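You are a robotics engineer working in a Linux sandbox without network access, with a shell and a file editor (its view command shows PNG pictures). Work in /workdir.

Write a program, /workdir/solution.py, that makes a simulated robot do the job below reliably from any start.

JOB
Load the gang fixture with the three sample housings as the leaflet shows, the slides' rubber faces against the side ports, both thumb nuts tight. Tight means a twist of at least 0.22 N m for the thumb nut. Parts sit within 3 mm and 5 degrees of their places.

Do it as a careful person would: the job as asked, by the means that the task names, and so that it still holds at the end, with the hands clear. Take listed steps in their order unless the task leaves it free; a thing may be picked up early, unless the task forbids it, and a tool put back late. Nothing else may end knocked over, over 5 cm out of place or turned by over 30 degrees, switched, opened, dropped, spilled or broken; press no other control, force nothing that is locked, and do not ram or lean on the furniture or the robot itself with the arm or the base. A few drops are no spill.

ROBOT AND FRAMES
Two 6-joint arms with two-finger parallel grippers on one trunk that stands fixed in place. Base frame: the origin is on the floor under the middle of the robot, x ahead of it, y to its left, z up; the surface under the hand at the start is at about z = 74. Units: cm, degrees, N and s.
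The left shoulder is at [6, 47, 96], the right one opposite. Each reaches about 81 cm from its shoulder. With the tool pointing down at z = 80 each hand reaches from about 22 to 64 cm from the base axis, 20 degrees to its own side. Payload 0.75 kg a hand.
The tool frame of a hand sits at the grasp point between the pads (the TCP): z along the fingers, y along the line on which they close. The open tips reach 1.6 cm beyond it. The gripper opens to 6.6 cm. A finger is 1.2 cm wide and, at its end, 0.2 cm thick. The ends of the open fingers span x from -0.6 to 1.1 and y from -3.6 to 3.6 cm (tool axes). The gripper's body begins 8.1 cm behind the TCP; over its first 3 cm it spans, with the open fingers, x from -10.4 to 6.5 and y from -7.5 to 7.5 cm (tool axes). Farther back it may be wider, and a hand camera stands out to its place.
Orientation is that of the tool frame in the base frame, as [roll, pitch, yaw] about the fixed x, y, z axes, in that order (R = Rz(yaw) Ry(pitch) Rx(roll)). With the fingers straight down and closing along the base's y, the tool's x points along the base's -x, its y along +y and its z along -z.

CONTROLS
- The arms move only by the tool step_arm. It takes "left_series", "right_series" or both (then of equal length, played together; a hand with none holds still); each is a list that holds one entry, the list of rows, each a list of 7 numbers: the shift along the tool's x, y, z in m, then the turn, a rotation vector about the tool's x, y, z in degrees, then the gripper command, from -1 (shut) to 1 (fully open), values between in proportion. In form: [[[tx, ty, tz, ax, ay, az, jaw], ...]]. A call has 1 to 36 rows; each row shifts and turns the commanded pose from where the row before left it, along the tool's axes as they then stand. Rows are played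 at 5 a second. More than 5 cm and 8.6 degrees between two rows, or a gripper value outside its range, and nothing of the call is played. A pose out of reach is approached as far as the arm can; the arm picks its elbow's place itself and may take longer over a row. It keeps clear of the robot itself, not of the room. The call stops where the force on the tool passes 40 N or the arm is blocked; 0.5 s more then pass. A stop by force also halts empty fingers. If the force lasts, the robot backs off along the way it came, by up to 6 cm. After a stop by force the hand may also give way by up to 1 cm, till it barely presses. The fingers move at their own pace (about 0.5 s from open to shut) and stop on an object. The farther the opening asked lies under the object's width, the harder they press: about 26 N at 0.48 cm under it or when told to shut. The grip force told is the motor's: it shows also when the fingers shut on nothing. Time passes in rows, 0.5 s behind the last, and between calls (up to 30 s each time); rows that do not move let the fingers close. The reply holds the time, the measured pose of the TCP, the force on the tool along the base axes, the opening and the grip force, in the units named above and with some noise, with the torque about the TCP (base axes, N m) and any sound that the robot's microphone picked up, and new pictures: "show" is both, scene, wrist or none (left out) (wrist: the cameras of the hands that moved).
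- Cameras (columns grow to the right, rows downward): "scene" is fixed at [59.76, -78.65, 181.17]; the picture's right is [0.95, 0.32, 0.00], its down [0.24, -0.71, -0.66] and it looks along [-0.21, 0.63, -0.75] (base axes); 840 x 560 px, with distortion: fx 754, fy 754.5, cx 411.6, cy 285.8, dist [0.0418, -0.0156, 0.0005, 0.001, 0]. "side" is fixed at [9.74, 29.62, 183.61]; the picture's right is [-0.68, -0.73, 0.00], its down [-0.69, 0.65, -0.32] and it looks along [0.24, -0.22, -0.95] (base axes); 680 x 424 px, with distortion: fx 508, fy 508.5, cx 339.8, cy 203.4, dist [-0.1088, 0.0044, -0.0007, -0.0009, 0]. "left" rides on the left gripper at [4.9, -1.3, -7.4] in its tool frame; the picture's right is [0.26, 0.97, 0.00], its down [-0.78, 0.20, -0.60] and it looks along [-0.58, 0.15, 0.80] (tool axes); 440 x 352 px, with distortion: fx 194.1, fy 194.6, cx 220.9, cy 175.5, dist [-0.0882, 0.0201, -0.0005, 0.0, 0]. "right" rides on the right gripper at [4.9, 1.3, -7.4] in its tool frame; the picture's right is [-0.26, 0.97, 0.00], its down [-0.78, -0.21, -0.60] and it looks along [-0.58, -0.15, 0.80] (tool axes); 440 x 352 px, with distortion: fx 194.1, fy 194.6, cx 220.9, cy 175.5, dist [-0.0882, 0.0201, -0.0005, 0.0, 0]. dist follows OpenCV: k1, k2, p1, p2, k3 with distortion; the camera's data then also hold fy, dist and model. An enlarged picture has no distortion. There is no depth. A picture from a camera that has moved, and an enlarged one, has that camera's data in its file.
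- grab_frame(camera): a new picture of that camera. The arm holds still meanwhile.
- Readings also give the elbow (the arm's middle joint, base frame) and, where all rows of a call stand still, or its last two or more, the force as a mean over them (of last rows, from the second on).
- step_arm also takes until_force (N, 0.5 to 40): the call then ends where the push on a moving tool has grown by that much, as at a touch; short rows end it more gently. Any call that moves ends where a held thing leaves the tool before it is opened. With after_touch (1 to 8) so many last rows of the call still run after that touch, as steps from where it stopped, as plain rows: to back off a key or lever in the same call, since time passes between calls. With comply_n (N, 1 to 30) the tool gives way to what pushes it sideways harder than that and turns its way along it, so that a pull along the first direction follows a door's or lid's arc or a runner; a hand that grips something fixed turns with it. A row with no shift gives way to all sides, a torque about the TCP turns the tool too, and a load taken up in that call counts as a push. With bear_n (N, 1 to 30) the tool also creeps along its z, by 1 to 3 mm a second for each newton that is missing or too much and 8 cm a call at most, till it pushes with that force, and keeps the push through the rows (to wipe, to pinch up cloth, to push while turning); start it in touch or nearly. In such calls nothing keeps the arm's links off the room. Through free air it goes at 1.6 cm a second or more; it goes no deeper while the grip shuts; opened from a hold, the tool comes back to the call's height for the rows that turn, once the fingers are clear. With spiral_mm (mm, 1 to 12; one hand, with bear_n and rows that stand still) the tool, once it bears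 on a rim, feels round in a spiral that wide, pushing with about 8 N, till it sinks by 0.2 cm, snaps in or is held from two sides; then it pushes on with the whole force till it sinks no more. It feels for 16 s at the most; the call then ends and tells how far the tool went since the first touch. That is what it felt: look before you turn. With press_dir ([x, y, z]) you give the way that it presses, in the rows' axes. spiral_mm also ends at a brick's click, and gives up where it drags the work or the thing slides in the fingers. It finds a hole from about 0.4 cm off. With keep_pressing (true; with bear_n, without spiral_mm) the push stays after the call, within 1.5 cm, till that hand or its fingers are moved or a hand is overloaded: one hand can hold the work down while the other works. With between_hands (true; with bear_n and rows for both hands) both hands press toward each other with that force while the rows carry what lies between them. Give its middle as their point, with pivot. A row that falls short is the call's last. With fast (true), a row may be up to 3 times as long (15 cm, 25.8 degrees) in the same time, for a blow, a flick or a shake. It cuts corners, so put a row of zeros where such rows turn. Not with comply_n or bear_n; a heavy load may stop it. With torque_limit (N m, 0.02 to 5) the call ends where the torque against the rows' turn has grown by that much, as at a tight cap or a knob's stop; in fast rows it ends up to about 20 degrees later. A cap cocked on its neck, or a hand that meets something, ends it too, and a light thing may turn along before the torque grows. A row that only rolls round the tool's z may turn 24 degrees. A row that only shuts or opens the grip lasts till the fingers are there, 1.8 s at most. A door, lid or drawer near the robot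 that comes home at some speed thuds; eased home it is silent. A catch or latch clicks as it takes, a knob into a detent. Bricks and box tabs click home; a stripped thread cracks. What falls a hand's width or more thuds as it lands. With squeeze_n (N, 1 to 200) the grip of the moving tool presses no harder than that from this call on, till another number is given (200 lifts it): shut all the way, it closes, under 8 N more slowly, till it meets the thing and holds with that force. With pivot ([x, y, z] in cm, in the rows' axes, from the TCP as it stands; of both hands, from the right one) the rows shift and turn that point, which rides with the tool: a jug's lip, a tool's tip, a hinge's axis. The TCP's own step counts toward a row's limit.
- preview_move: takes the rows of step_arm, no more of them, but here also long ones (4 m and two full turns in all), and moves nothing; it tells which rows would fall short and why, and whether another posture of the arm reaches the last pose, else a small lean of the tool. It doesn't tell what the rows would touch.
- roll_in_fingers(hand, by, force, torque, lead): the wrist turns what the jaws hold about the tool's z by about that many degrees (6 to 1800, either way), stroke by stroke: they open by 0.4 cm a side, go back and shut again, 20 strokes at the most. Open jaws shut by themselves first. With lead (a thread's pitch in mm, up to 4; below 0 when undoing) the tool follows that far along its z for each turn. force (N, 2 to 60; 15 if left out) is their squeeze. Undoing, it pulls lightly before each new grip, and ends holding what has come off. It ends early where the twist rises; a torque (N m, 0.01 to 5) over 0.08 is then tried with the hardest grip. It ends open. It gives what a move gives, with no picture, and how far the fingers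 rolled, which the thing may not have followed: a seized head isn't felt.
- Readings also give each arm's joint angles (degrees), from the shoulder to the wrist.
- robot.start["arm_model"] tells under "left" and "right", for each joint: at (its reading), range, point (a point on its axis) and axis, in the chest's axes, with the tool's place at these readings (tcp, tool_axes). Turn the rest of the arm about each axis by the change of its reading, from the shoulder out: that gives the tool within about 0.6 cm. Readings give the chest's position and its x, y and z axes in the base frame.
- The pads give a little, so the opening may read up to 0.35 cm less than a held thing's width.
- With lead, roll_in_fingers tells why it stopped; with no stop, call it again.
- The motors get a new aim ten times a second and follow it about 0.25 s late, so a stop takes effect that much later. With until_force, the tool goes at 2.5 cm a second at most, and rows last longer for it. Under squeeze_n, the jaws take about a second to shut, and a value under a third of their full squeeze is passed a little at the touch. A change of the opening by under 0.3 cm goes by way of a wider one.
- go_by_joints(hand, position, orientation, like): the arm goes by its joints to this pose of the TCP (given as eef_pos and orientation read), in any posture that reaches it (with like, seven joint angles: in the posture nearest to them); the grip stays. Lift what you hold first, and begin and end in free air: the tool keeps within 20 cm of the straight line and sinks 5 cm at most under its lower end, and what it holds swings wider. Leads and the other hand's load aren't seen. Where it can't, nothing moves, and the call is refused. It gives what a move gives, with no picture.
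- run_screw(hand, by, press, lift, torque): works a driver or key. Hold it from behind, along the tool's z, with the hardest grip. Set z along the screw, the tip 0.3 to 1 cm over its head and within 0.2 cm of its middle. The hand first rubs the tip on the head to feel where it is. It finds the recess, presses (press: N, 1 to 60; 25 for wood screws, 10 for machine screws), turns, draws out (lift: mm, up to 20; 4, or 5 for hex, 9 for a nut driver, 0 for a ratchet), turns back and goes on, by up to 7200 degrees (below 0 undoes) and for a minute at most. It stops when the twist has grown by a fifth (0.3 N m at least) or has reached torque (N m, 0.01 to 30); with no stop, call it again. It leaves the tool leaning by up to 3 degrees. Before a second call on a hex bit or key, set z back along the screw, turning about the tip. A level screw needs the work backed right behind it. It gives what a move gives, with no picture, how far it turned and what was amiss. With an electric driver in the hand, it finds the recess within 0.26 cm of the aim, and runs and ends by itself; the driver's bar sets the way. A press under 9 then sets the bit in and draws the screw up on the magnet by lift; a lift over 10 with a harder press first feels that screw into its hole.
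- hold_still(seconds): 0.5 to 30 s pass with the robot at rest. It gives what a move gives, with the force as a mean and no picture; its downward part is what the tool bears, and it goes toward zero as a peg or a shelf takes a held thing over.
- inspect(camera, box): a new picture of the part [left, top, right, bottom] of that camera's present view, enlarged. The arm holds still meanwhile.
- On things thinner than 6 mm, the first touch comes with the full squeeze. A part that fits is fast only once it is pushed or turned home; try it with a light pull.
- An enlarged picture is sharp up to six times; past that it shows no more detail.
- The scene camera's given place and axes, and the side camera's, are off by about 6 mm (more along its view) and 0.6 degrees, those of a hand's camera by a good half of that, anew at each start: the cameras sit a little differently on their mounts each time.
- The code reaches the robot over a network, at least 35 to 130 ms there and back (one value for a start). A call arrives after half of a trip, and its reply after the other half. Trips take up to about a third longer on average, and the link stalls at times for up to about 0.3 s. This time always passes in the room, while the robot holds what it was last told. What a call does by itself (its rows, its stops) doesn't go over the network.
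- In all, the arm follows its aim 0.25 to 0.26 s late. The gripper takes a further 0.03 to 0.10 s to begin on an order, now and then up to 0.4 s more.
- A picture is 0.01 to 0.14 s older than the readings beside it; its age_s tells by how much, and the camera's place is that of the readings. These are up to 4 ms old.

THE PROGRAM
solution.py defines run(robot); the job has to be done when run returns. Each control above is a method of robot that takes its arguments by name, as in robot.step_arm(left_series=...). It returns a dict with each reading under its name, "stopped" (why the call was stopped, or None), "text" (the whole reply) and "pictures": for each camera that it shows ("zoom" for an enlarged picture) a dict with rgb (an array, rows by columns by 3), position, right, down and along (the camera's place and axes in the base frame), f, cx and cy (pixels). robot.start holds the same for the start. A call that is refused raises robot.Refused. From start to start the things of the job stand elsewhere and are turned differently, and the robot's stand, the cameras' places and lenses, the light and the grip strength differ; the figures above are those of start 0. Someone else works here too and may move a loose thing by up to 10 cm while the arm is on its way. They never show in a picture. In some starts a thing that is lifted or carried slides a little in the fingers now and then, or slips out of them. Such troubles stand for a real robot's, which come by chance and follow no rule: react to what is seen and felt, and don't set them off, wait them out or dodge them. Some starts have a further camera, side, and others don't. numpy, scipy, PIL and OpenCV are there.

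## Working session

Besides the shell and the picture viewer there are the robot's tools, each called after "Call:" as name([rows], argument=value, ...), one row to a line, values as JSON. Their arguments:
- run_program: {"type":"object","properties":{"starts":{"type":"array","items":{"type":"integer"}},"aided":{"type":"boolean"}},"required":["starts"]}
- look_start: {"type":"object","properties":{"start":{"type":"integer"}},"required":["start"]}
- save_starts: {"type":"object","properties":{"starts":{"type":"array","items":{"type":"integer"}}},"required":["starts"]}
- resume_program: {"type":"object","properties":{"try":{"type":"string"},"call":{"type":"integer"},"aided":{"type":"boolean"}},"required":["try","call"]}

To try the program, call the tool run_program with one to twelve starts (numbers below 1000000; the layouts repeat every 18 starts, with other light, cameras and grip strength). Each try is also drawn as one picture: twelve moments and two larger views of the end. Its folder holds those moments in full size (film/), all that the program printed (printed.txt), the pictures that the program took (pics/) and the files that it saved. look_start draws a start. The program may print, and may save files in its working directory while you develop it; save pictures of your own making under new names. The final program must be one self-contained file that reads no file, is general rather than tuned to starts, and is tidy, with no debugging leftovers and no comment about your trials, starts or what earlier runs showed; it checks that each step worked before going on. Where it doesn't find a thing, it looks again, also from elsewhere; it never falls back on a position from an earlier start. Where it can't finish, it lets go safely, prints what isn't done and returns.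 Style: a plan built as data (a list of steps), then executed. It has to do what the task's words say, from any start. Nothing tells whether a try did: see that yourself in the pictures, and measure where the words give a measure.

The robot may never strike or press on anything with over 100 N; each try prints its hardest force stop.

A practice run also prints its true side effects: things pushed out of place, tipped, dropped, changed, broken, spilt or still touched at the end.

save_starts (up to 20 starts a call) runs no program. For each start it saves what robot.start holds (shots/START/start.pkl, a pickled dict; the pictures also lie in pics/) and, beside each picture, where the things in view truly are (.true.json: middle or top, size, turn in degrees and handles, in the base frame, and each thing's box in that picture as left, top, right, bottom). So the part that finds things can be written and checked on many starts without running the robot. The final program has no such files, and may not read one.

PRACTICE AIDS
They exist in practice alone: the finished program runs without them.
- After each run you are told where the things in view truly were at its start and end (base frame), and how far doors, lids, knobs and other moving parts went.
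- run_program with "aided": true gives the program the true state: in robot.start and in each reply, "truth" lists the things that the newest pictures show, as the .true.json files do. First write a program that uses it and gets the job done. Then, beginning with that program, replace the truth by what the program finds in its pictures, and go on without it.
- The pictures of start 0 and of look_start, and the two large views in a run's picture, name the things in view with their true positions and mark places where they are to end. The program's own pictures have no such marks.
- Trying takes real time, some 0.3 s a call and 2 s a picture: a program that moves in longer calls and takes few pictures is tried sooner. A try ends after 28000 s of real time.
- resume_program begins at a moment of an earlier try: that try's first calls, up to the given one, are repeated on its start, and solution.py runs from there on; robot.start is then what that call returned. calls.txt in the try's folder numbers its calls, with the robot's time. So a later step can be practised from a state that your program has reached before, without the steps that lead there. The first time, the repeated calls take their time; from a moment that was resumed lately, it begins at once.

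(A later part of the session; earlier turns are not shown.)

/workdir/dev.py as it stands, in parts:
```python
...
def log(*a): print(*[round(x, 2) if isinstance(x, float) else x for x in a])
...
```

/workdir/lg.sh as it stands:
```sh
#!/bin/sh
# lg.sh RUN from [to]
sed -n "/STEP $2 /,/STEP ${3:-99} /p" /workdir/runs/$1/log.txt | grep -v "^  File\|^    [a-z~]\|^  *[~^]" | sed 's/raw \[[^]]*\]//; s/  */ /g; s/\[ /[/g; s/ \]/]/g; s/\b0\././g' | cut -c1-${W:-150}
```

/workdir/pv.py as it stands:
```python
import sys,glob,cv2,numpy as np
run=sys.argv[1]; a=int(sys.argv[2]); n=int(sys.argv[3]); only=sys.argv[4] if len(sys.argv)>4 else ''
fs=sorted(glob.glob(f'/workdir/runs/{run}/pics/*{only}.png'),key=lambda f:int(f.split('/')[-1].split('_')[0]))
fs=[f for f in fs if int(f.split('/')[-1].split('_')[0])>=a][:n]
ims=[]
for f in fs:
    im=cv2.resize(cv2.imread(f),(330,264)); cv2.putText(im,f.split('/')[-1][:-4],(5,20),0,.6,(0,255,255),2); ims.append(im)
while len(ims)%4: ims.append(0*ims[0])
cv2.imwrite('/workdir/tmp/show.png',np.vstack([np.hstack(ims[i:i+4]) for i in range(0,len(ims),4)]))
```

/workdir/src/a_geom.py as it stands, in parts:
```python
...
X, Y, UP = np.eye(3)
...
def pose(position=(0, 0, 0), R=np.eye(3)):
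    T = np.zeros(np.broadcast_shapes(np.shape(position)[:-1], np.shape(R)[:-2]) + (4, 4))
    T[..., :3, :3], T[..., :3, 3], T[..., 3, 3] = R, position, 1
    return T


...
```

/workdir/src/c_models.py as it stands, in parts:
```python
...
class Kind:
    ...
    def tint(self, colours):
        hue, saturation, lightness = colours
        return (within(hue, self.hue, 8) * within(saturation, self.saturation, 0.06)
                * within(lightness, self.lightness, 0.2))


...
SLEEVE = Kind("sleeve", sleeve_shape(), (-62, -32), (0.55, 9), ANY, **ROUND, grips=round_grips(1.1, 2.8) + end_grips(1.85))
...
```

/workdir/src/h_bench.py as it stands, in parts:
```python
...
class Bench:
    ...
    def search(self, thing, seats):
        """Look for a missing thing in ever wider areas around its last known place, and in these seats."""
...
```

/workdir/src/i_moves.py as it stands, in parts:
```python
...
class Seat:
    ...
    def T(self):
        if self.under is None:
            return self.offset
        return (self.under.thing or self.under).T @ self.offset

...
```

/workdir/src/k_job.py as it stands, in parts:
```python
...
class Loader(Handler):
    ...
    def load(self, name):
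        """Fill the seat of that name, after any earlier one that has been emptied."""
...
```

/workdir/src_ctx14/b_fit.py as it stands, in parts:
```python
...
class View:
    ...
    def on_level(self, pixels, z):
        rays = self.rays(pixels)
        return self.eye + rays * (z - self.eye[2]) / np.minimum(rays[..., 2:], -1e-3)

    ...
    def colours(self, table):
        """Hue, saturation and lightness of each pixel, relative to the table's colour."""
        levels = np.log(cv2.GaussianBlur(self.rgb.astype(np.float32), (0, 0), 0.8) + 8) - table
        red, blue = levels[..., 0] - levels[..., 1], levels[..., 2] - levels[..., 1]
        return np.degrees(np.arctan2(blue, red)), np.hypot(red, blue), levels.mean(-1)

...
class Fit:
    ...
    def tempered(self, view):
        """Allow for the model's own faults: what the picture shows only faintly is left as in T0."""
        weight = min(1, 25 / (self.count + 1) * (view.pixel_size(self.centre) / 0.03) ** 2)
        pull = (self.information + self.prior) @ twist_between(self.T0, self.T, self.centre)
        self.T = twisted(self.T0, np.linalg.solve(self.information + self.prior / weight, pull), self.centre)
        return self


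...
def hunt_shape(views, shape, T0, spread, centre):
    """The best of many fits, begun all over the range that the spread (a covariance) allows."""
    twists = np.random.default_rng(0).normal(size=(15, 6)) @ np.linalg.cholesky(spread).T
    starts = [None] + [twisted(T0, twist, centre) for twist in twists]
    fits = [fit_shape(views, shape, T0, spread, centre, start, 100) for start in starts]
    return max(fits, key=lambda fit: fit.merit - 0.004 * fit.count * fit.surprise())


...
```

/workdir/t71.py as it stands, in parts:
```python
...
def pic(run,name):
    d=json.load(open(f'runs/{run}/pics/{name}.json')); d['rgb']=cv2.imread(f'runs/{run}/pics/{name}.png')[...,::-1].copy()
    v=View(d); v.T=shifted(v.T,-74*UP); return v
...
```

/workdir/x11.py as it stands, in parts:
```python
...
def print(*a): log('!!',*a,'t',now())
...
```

View /workdir/runs/043_start77/film.png

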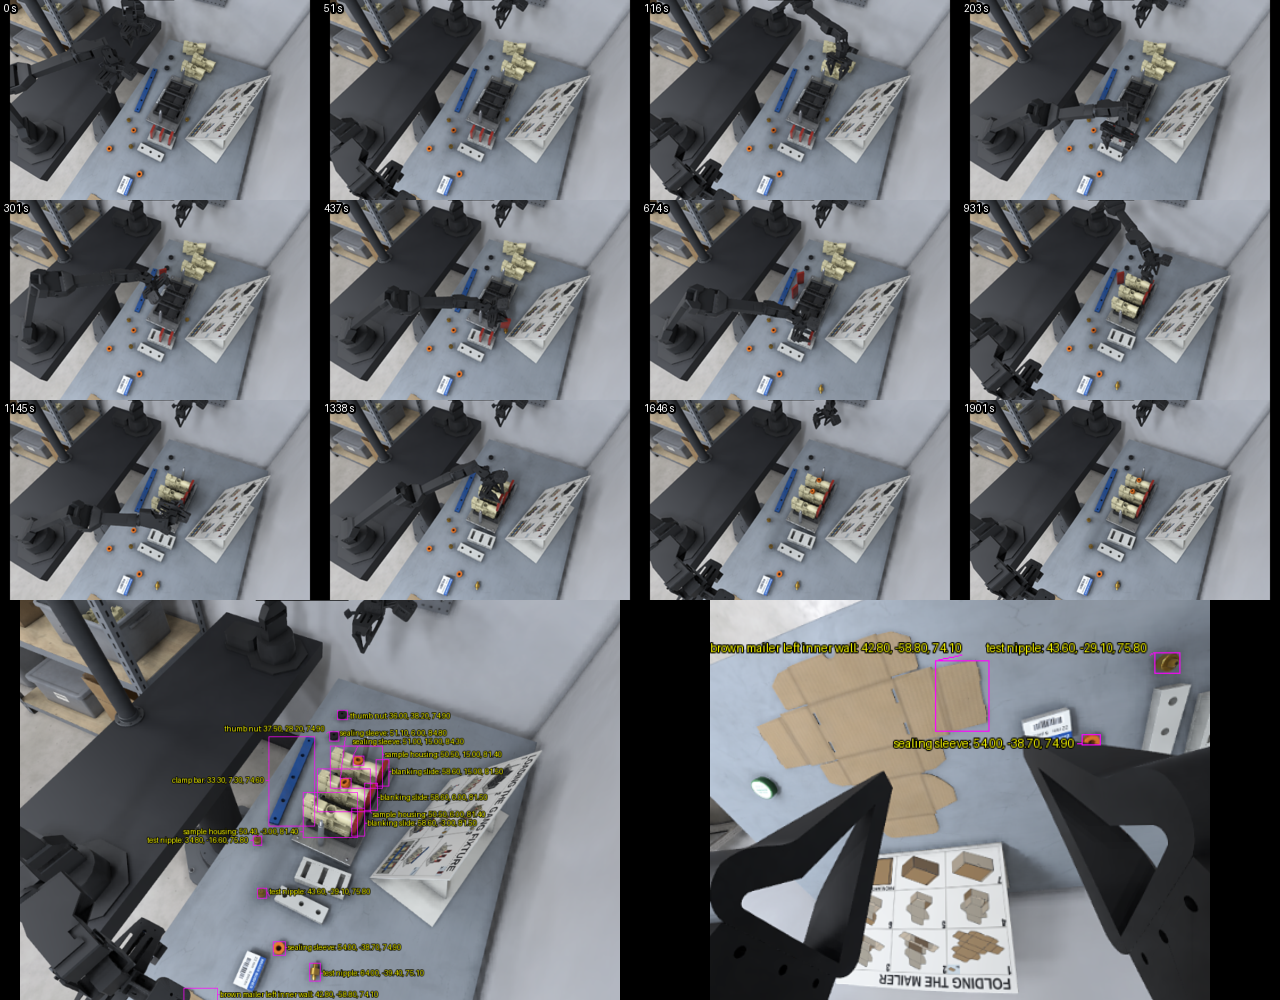

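```bash
cd /workdir && python3 pv.py 043_start77 905 20 zoom
```

```text
(no output)
```

View /workdir/tmp/show.png

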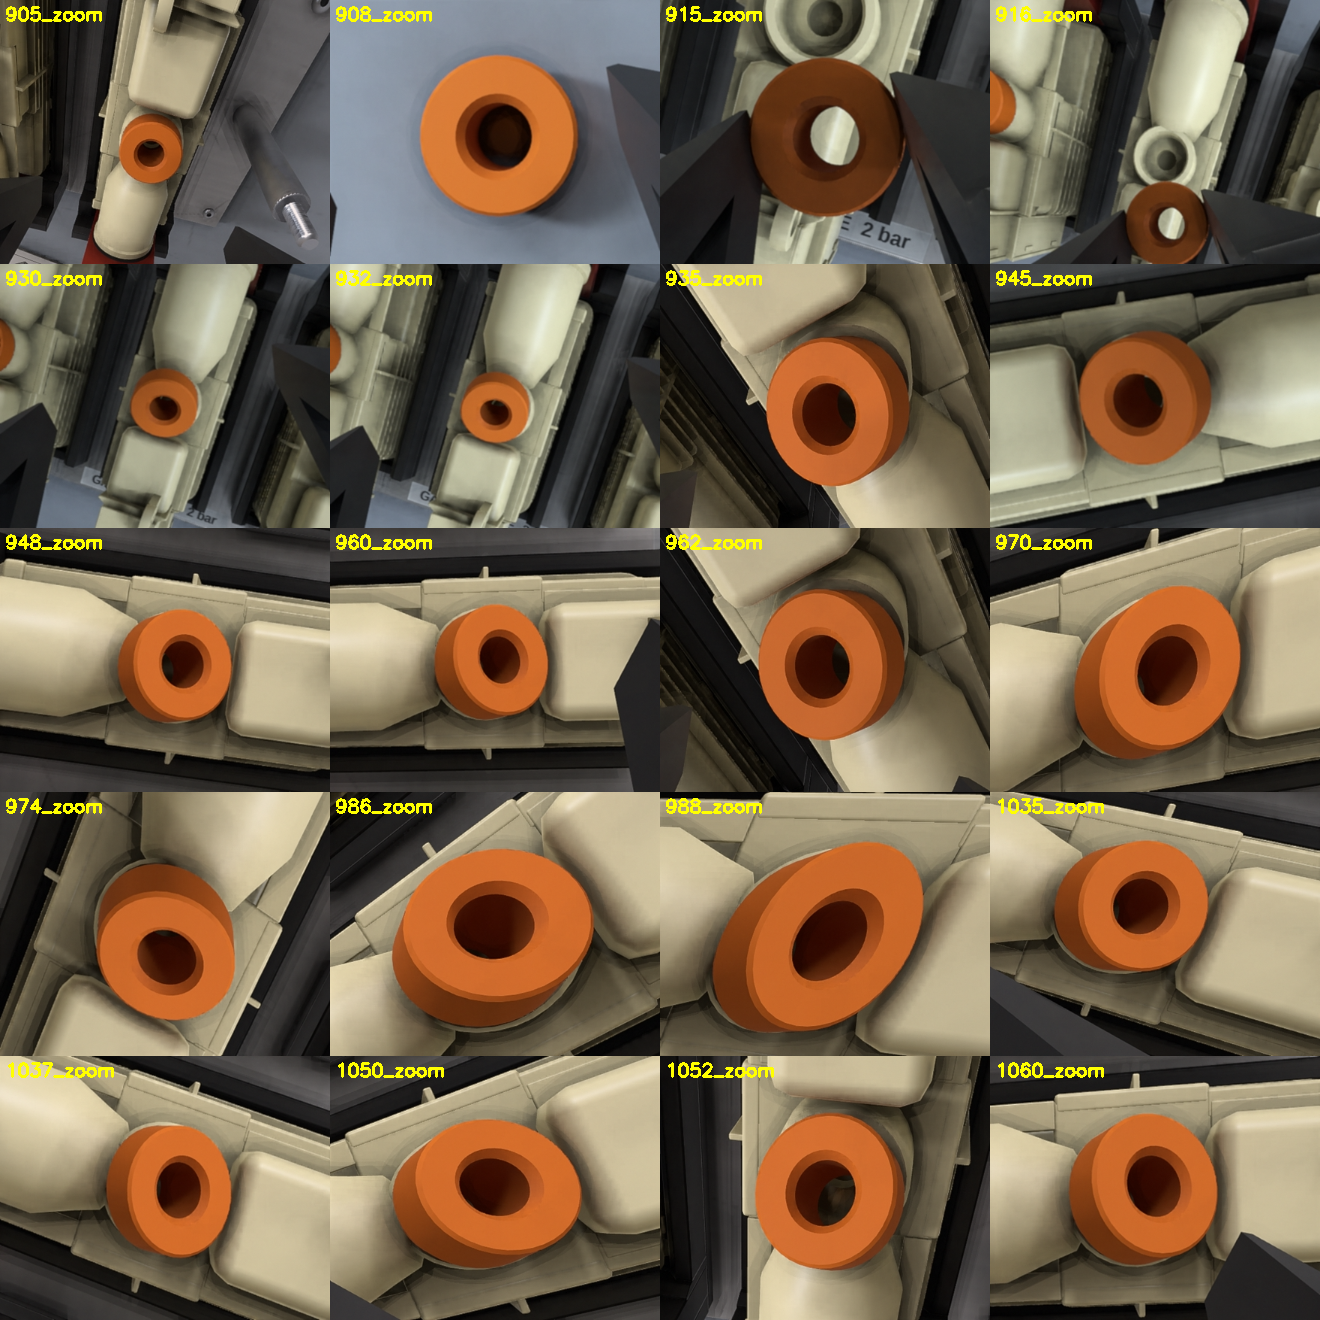

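```bash
cd /workdir && cat > t74.py <<'EOF'
import glob,re,numpy as np,collections
np.set_printoptions(precision=2,suppress=True,linewidth=170)
R=collections.defaultdict(list)
for f in sorted(glob.glob('runs/039_start*/log.txt')+glob.glob('runs/04[02]_start*/log.txt')):
    L=open(f).read().split('\n'); kind=None; last=None
    for l in L:
        m=re.search(r'carry (\w+) (\w+) .* to (\w+) (\w+)',l)
        if ' carry ' in l: kind=m and m.group(3)!='None' and m.group(2); last=None
        m=re.search(r'insert (\S+) \[(.*?)\] \[(.*?)\]',l)
        if m: last=(float(m.group(1)),np.array(m.group(2).split(),float),np.array(m.group(3).split(','),float))
        m=re.search(r'put off (\S+) (\S+)',l)
        if m and kind and last: R[kind].append((-last[1][2],np.hypot(*last[1][:2]),float(m.group(1)),float(m.group(2)),last[0],last[2][2],f[5:-8])); last=None
for k in('sleeve','nipple'):
    a=np.array([r[:6] for r in R[k]]); print(k,len(a),'height pct',np.percentile(a[:,0],[5,25,50,75,90,97,100]),'xy',np.percentile(a[:,1],[50,90,100]))
    for r in sorted(R[k],key=lambda r:-r[0])[:8]+[r for r in R[k] if r[2]>.3 or r[3]>5]: print('   ',np.array(r[:6]),r[6])
EOF
python3 t74.py; cat > t75.py <<'EOF'
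from t71 import *
run='043_start77'
for name in ('930_zoom','932_zoom','935_zoom','945_zoom','948_zoom','960_zoom','962_zoom','970_zoom','974_zoom','986_zoom'):
    v=pic(run,name); hue,sat,L=v.colours(np.log(np.array([128,128,128.],'f4')+8)); m=(SLEEVE.tint((hue,sat,L))>.5).astype('u1')
    n,lab,st,c=cv2.connectedComponentsWithStats(m); k=1+st[1:,4].argmax()
    p=v.on_level(c[k][None],10.9)[0]-1.3*UP
    fit=hunt_shape([v],SLEEVE.shape,pose(p),np.diag([.3,.3,.7,14,14,2])**2,p+1.3*UP)
    up=hunt_shape([v],SLEEVE.shape,pose(fit.T[:3,3]),np.diag([.5,.5,.3,.5,.5,2])**2,p+1.3*UP)
    jp=hunt_shape([v],SLEEVE.shape,pose(fit.T[:3,3]),np.diag([.5,.3,.5,4,7,2])**2,p+1.3*UP); s0=jp.T[:3,2].copy()
    print(name,fit.T[:3,3],fit.T[:3,2],round(fit.share,2),round(fit.count),'upright',round(up.share,2),'just put',s0,round(jp.share,2),jp.tempered(v).T[:3,2])
EOF
python3 t75.py
```

```text
sleeve 85 height pct [-0.06 -0.01  0.03  0.09  0.5   0.74  0.76] xy [0.11 0.29 0.65]
    [ 0.76  0.33  0.42 15.6   0.9   6.2 ] 039_start14
    [0.76 0.65 0.66 2.41 1.3  8.9 ] 040_start45
    [0.75 0.19 0.15 0.13 0.9  8.5 ] 039_start17
    [ 0.74  0.39  0.11  0.08  1.3  12.8 ] 039_start11
    [0.74 0.1  0.16 0.12 0.9  2.6 ] 042_start71
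    [0.73 0.57 0.13 0.08 1.3  6.8 ] 040_start44
    [0.71 0.4  0.07 0.13 0.9  8.3 ] 042_start70
    [0.66 0.12 0.06 0.02 0.9  6.1 ] 040_start39
    [ 0.76  0.33  0.42 15.6   0.9   6.2 ] 039_start14
    [0.76 0.65 0.66 2.41 1.3  8.9 ] 040_start45
    [0.48 0.42 0.77 8.52 1.7  9.8 ] 040_start49
nipple 69 height pct [-0.03  0.    0.04  0.08  0.12  0.35  0.76] xy [0.1  0.24 0.47]
    [0.76 0.04 0.1  0.07 0.9  1.6 ] 042_start65
    [0.53 0.07 0.12 0.09 0.9  3.1 ] 042_start71
    [0.35 0.23 0.06 0.07 0.9  9.9 ] 040_start39
    [0.32 0.37 0.06 0.15 1.3  9.4 ] 040_start42
    [0.23 0.1  0.07 0.07 0.9  7.1 ] 042_start63
    [0.15 0.19 0.05 0.11 0.9  7.4 ] 040_start36
    [ 0.13  0.13  0.08  0.03  0.9  10.8 ] 040_start44
    [ 0.12  0.32  0.07  0.11  1.3  10.5 ] 040_start41
930_zoom [50.52  7.17 10.4 ] [-0.03 -0.16  0.99] 0.63 64 upright 0.53 just put [ 0.05 -0.04  1.  ] 0.52 [ 0.04 -0.04  1.  ]
932_zoom [50.43  7.31 10.57] [-0.05 -0.18  0.98] 0.6 62 upright 0.51 just put [ 0.03 -0.09  1.  ] 0.53 [ 0.03 -0.08  1.  ]
935_zoom [51.48  6.83 10.32] [-0.47 -0.17  0.86] 0.99 270 upright 0.35 just put [-0.21  0.04  0.98] 0.45 [-0.2   0.04  0.98]
945_zoom [51.03  6.77 11.49] [-0.14 -0.12  0.98] 0.49 103 upright 0.42 just put [-0.04 -0.02  1.  ] 0.48 [-0.04 -0.02  1.  ]
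948_zoom [51.5   6.48 10.87] [-0.13 -0.04  0.99] 0.58 102 upright 0.5 just put [-0.12 -0.04  0.99] 0.55 [-0.12 -0.04  0.99]
960_zoom [51.08  6.4  10.84] [0.09 0.13 0.99] 0.57 116 upright 0.53 just put [ 0.08 -0.02  1.  ] 0.52 [ 0.05 -0.01  1.  ]
962_zoom [51.46  6.77 10.39] [-0.47 -0.16  0.87] 0.99 279 upright 0.35 just put [-0.19  0.04  0.98] 0.5 [-0.18  0.03  0.98]
970_zoom [50.3   6.72 10.8 ] [0.31 0.03 0.95] 0.52 150 upright 0.36 just put [0.13 0.04 0.99] 0.42 [0.13 0.03 0.99]
974_zoom [51.23  7.12 10.45] [-0.09 -0.09  0.99] 0.49 127 upright 0.43 just put [ 0.02 -0.04  1.  ] 0.49 [ 0.02 -0.04  1.  ]
986_zoom [51.67  6.73 10.48] [-0.49 -0.16  0.86] 0.92 315 upright 0.43 just put [0.02 0.01 1.  ] 0.48 [0.01 0.   1.  ]
```

```bash
cd /workdir && grep -n "go_by_joints" runs/043_start77/calls.txt | head; grep -h "blocked" runs/0[34]*/printed.txt runs/0[34]*/log.txt | cut -c1-150 | sort | uniq -c; grep -l "blocked" runs/0[34]*/printed.txt runs/0[34]*/log.txt; python3 - <<'EOF'
import json,glob
L=open('/workdir/runs/043_start77/calls.txt').read().split('\n')
print([l for l in L if 'grab' in l or 'insp' in l or 'go_by' in l][48:72])
for f in sorted(glob.glob('/workdir/runs/043_start77/pics/2[3-9]?_*.json')):
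    d=json.load(open(f)); print(f[-14:],d['position'],d['along'])
EOF
```

```text
3:3 1.1 s go_by_joints
5:5 5.4 s go_by_joints
244:244 561.0 s go_by_joints
758:758 1299.7 s go_by_joints
      1 !! load: the left arm was stopped: stopped in row 11 (left hand): the arm was blocked (upper arm on something outside); the commanded pose is now the 
      1 !! load: the left arm was stopped: stopped in row 8 (left hand): the arm was blocked; the commanded pose is now the measured one t 1285.8
      1 !! load: the left arm was stopped: stopped in row 9 (left hand): the arm was blocked (upper arm on something outside); the commanded pose is now the m
      1 fetch: the left arm was stopped: stopped in row 14 (left hand): the arm was blocked (upper arm on something outside); the commanded pose is now the me
runs/043_start77/printed.txt
runs/034_start1/log.txt
runs/034_start14/log.txt
runs/040_start37/log.txt
['126 324.7 s inspect', '133 334.0 s inspect', '139 344.2 s inspect', '147 353.9 s inspect', '149 358.6 s grab_frame', '151 361.3 s grab_frame', '153 365.5 s grab_frame', '155 368.4 s grab_frame', '158 379.7 s grab_frame', '160 381.8 s grab_frame', '163 395.3 s inspect', '165 412.0 s inspect', '173 422.2 s inspect', '189 452.2 s inspect', '197 461.7 s inspect', '199 465.9 s grab_frame', '201 467.8 s grab_frame', '203 470.2 s inspect', '205 473.4 s grab_frame', '207 475.8 s grab_frame', '210 484.2 s grab_frame', '212 486.2 s grab_frame', '215 498.2 s grab_frame', '217 501.3 s grab_frame']
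/230_zoom.json [31.38, 9.85, 91.3] [0.8132, 0.5702, -0.116]
232_right.json [54.71, -21.85, 105.15] [0.5838, -0.0972, -0.806]
234_right.json [52.77, -20.31, 104.97] [0.5159, -0.0339, -0.8559]
/236_zoom.json [63.59, -13.62, 102.44] [0.3207, -0.203, -0.9252]
238_right.json [58.82, -18.81, 104.78] [0.0747, 0.0165, -0.9971]
240_right.json [58.8, -17.44, 107.37] [0.2726, 0.1492, -0.9505]
/243_left.json [54.1, 2.46, 104.46] [0.2011, -0.132, -0.9706]
/246_left.json [42.97, -2.73, 103.23] [0.4399, 0.0909, -0.8935]
249_right.json [48.21, -29.77, 107.37] [0.0161, 0.3974, -0.9175]
251_right.json [42.64, -5.67, 107.71] [0.28, 0.0846, -0.9563]
253_right.json [47.67, -36.47, 101.49] [0.4063, 0.3302, -0.852]
255_right.json [56.71, -7.19, 105.01] [0.3032, 0.2178, -0.9277]
/259_left.json [38.98, -7.84, 101.19] [0.6496, -0.2232, -0.7268]
/261_left.json [60.12, 5.05, 101.14] [-0.2208, -0.3154, -0.9229]
/263_left.json [47.98, -4.07, 107.93] [0.1328, -0.1288, -0.9827]
266_right.json [33.58, 2.11, 106.26] [0.1822, 0.5839, -0.7911]
268_right.json [26.67, 14.6, 100.66] [0.5716, 0.5201, -0.6345]
271_right.json [43.3, 6.53, 103.93] [0.5312, 0.2753, -0.8012]
273_right.json [31.24, 8.61, 105.34] [0.5992, 0.5592, -0.573]
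275_right.json [28.86, -29.01, 102.69] [0.5208, -0.1319, -0.8434]
283_right.json [49.03, -21.88, 101.42] [0.6748, 0.3425, -0.6537]
285_right.json [51.23, -21.16, 104.49] [0.5896, 0.5883, -0.5536]
/288_zoom.json [62.64, -13.79, 105.59] [0.619, -0.3905, -0.6814]
/290_zoom.json [55.29, -26.83, 94.54] [0.1361, 0.9316, -0.337]
/297_zoom.json [55.12, -11.63, 97.09] [0.891, 0.1976, -0.4088]
```

```bash
cd /workdir && grep -n -B7 -A3 "blocked" runs/040_start37/log.txt runs/034_start14/log.txt runs/034_start1/log.txt | cut -d- -f3- | cut -c1-170; sed -n 236,246p runs/043_start77/calls.txt; grep -n "keep_elbow" src_ctx1[123]/*.py | cut -c1-140; ls runs/043_start77/film
```

```text
   judge bar [-2.16  0.74 19.97] -0.05 0.26 109.17
   judge bar [-1.72  0.24 11.74] -0.36 0.48 240.15
   search bar 14 [0.0, 0.0, np.float64(-0.05), np.float64(0.07)]
   judge bar [-0.79  0.93 22.22] -0.03 0.33 165.06
   judge bar [-1.76  0.18 11.9 ] -0.39 0.5 259.97
   search bar 28 [np.float64(0.1), np.float64(0.14), np.float64(0.1), np.float64(0.11), np.float64(0.02), np.float64(0.08)]
      TRUTH bar centre [-4.5  0.  12.2] believed [-1.6   1.11 21.78] foot 10.7 yaw 90.0 tilt 131
runs/040_start37/log.txt:625:!! load: the left arm was stopped: stopped in row 8 (left hand): the arm was blocked; the commanded pose is now the measured one t 1285.8
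   judge bar [-2.13  1.32 20.8 ] -0.14 0.4 93.41
   judge bar [-1.69  0.04 12.26] -0.36 0.56 122.35
   search bar 8 [0.0, 0.0, np.float64(0.06), np.float64(0.16)]

   candidate nut [-5.54 -6.45  4.61] -88 0.72 0.55 106 0.77 True
   candidate nut [-2.04 -6.36  4.87] -93 0.62 0.6 124 0.78 True
   candidate nut [6.93 6.93 4.6 ] 134 0.54 0.54 58 0.7 False
   candidate nut [8.37 5.82 4.81] -56 0.54 0.58 58 0.74 False
   search nut 28 [0.0, 0.0, 0.59, 0.78, 0.26] [ 0.01  1.    0.   -2.04 -6.37  4.87]
      TRUTH nut centre [-20.4  26.2   0.9] believed [ -1.03 -15.5   15.38] foot 0.0 yaw 55.0 tilt 0
      TRUTH nut centre [ 34.1 -49.5   0.9] believed [ -1.03 -15.5   15.38] foot 0.0 yaw -83.0 tilt 0
runs/034_start14/log.txt:734:!! load: the left arm was stopped: stopped in row 11 (left hand): the arm was blocked (upper arm on something outside); the commanded pose is
   candidate nut [  0.8  -12.52   1.79] 71 0.0 0.86 6 0.86 False
   candidate nut [  1.23 -10.89   1.72] 72 0.1 0.79 11 0.82 False
   candidate nut [  0.65 -11.46   1.7 ] 125 0.1 0.74 20 0.77 False

   candidate slide [12.11  1.15  2.98] 96 0.59 0.69 99 0.87 False
   candidate slide [12.08  0.33  2.95] -113 0.61 0.58 83 0.77 False
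   candidate slide [11.98 -9.52  2.92] 78 0.59 0.66 108 0.84 False
   search slide 28 [0.0, 0.0, 0.0, 0.0, 0.64] [ 0.04  0.14  0.99  6.35 -1.09 14.83]
      TRUTH slide centre [12.2 -5.9  0.6] believed [ 6.56  0.09 19.44] foot 0.0 yaw -1.0 tilt 90
      TRUTH slide centre [  3.5 -26.    5.9] believed [ 6.56  0.09 19.44] foot 0.6 yaw -95.0 tilt 0
      TRUTH slide centre [-18.1  28.2   0.6] believed [ 6.56  0.09 19.44] foot 0.0 yaw -20.0 tilt 90
runs/034_start1/log.txt:545:!! load: the left arm was stopped: stopped in row 9 (left hand): the arm was blocked (upper arm on something outside); the commanded pose is n
   candidate slide [ 12.4  -11.14   0.65] -58 0.58 0.64 35 0.81 False
   candidate slide [11.84 -0.61  0.66] -88 0.56 0.59 35 0.76 False
   candidate slide [ 12.02 -11.24   0.66] -86 0.61 0.57 32 0.76 False
236 547.9 s step_arm
237 548.0 s grab_frame
238 551.6 s step_arm
239 551.7 s grab_frame
240 554.6 s step_arm
241 558.2 s step_arm
242 559.1 s step_arm
243 560.1 s step_arm
244 561.0 s go_by_joints
245 564.4 s step_arm
246 567.8 s step_arm
src_ctx11/e_arm.py:52:    def keep_elbow_within(self, y):
src_ctx11/h_bench.py:118:                hand.keep_elbow_within(SHELF_EDGE - 5.5)
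src_ctx12/e_arm.py:56:    def keep_elbow_within(self, y):
src_ctx12/h_bench.py:123:                hand.keep_elbow_within(SHELF_EDGE - 5.5)
src_ctx13/e_arm.py:56:    def keep_elbow_within(self, y):
src_ctx13/h_bench.py:123:                hand.keep_elbow_within(SHELF_EDGE - 5.5)
00_0s.png
01_51s.png
02_116s.png
03_203s.png
04_301s.png
05_437s.png
06_674s.png
07_931s.png
08_1145s.png
09_1338s.png
10_1646s.png
11_1901s.png
```

```bash
cd /workdir && grep -c "binds" runs/0[34]*/log.txt | grep -v ":0"; for r in 042_start61 042_start70; do echo $r; W=110 ./lg.sh $r 21 | grep -v "line up\|short"; done
```

```text
runs/040_start46/log.txt:1
042_start61
STEP 21 tighten left nut t 1177.6 cpu 114.2 MB 313
 stroke 109.9 1.89 [-.79 15.59 15.96] .1 3.15 None
 stroke 329.8 2.81 [-.84 15.58 16.17] .09 3.25 None
 stroke 329.5 3.72 [-.92 15.59 16.31] .07 3.24 None
 stroke 330.4 4.64 [-.94 15.6 16.24] .1 3.22 None
 stroke 330.1 5.56 [-1.04 15.61 15.81] .12 3.2 None
 stroke 330.6 6.48 [-.88 15.56 15.91] .23 3.19 None
 stroke 56.4 6.63 [-.87 15.56 16.13] -.21 3.16 STOP
 stroke 2.6 6.64 [-.93 15.66 16.04] -.2 3.28 STOP
STEP 22 tighten right nut t 1320.7 cpu 114.51 MB 313
 stroke 109.6 5.34 [-1.1 -15.61 15.96] .23 3.21 None
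 stroke 237.0 6.0 [-1.16 -15.32 16.17] -.38 3.24 STOP
 stroke 13.0 6.03 [-.76 -15.6 16.25] -.34 3.19 STOP
STEP 23 tighten left nut t 1391.5 cpu 114.79 MB 313
 stroke 1.9 6.64 [-1.05 15.78 15.92] -.42 3.27 STOP
STEP 24 tighten right nut t 1416.5 cpu 114.95 MB 313
 stroke 3.3 6.04 [-1.01 -15.63 15.9] -.32 3.3 STOP
STEP 25 park t 1450.6 cpu 115.16 MB 313
DONE 1459.8
042_start70
STEP 21 tighten left nut t 1101.7 cpu 116.34 MB 291
 stroke 110.8 5.33 [-.96 15.6 16.18] .16 3.21 None
 stroke 329.1 6.25 [-1.11 15.54 15.81] .2 3.27 None
 stroke 149.9 6.66 [-.81 15.59 16.1] -.23 3.25 STOP
 stroke 18.1 6.71 [-1.1 15.72 15.89] -.24 3.26 STOP
STEP 22 tighten right nut t 1186.8 cpu 116.57 MB 291
 stroke 110.2 5.33 [-1.16 -15.72 15.69] .23 3.18 None
 stroke 195.0 5.87 [-1.3 -15.61 15.73] -.31 3.28 STOP
 stroke 4.7 5.89 [-.95 -15.65 16.26] -.29 3.19 STOP
STEP 23 tighten left nut t 1257.4 cpu 116.82 MB 291
 stroke 7.8 6.74 [-1.12 15.67 15.92] -.18 3.22 STOP
STEP 24 tighten right nut t 1286.1 cpu 117.0 MB 291
 stroke 6.7 5.9 [-.95 -15.65 15.89] -.18 3.19 STOP
STEP 25 park t 1314.6 cpu 117.18 MB 291
DONE 1324.2
```

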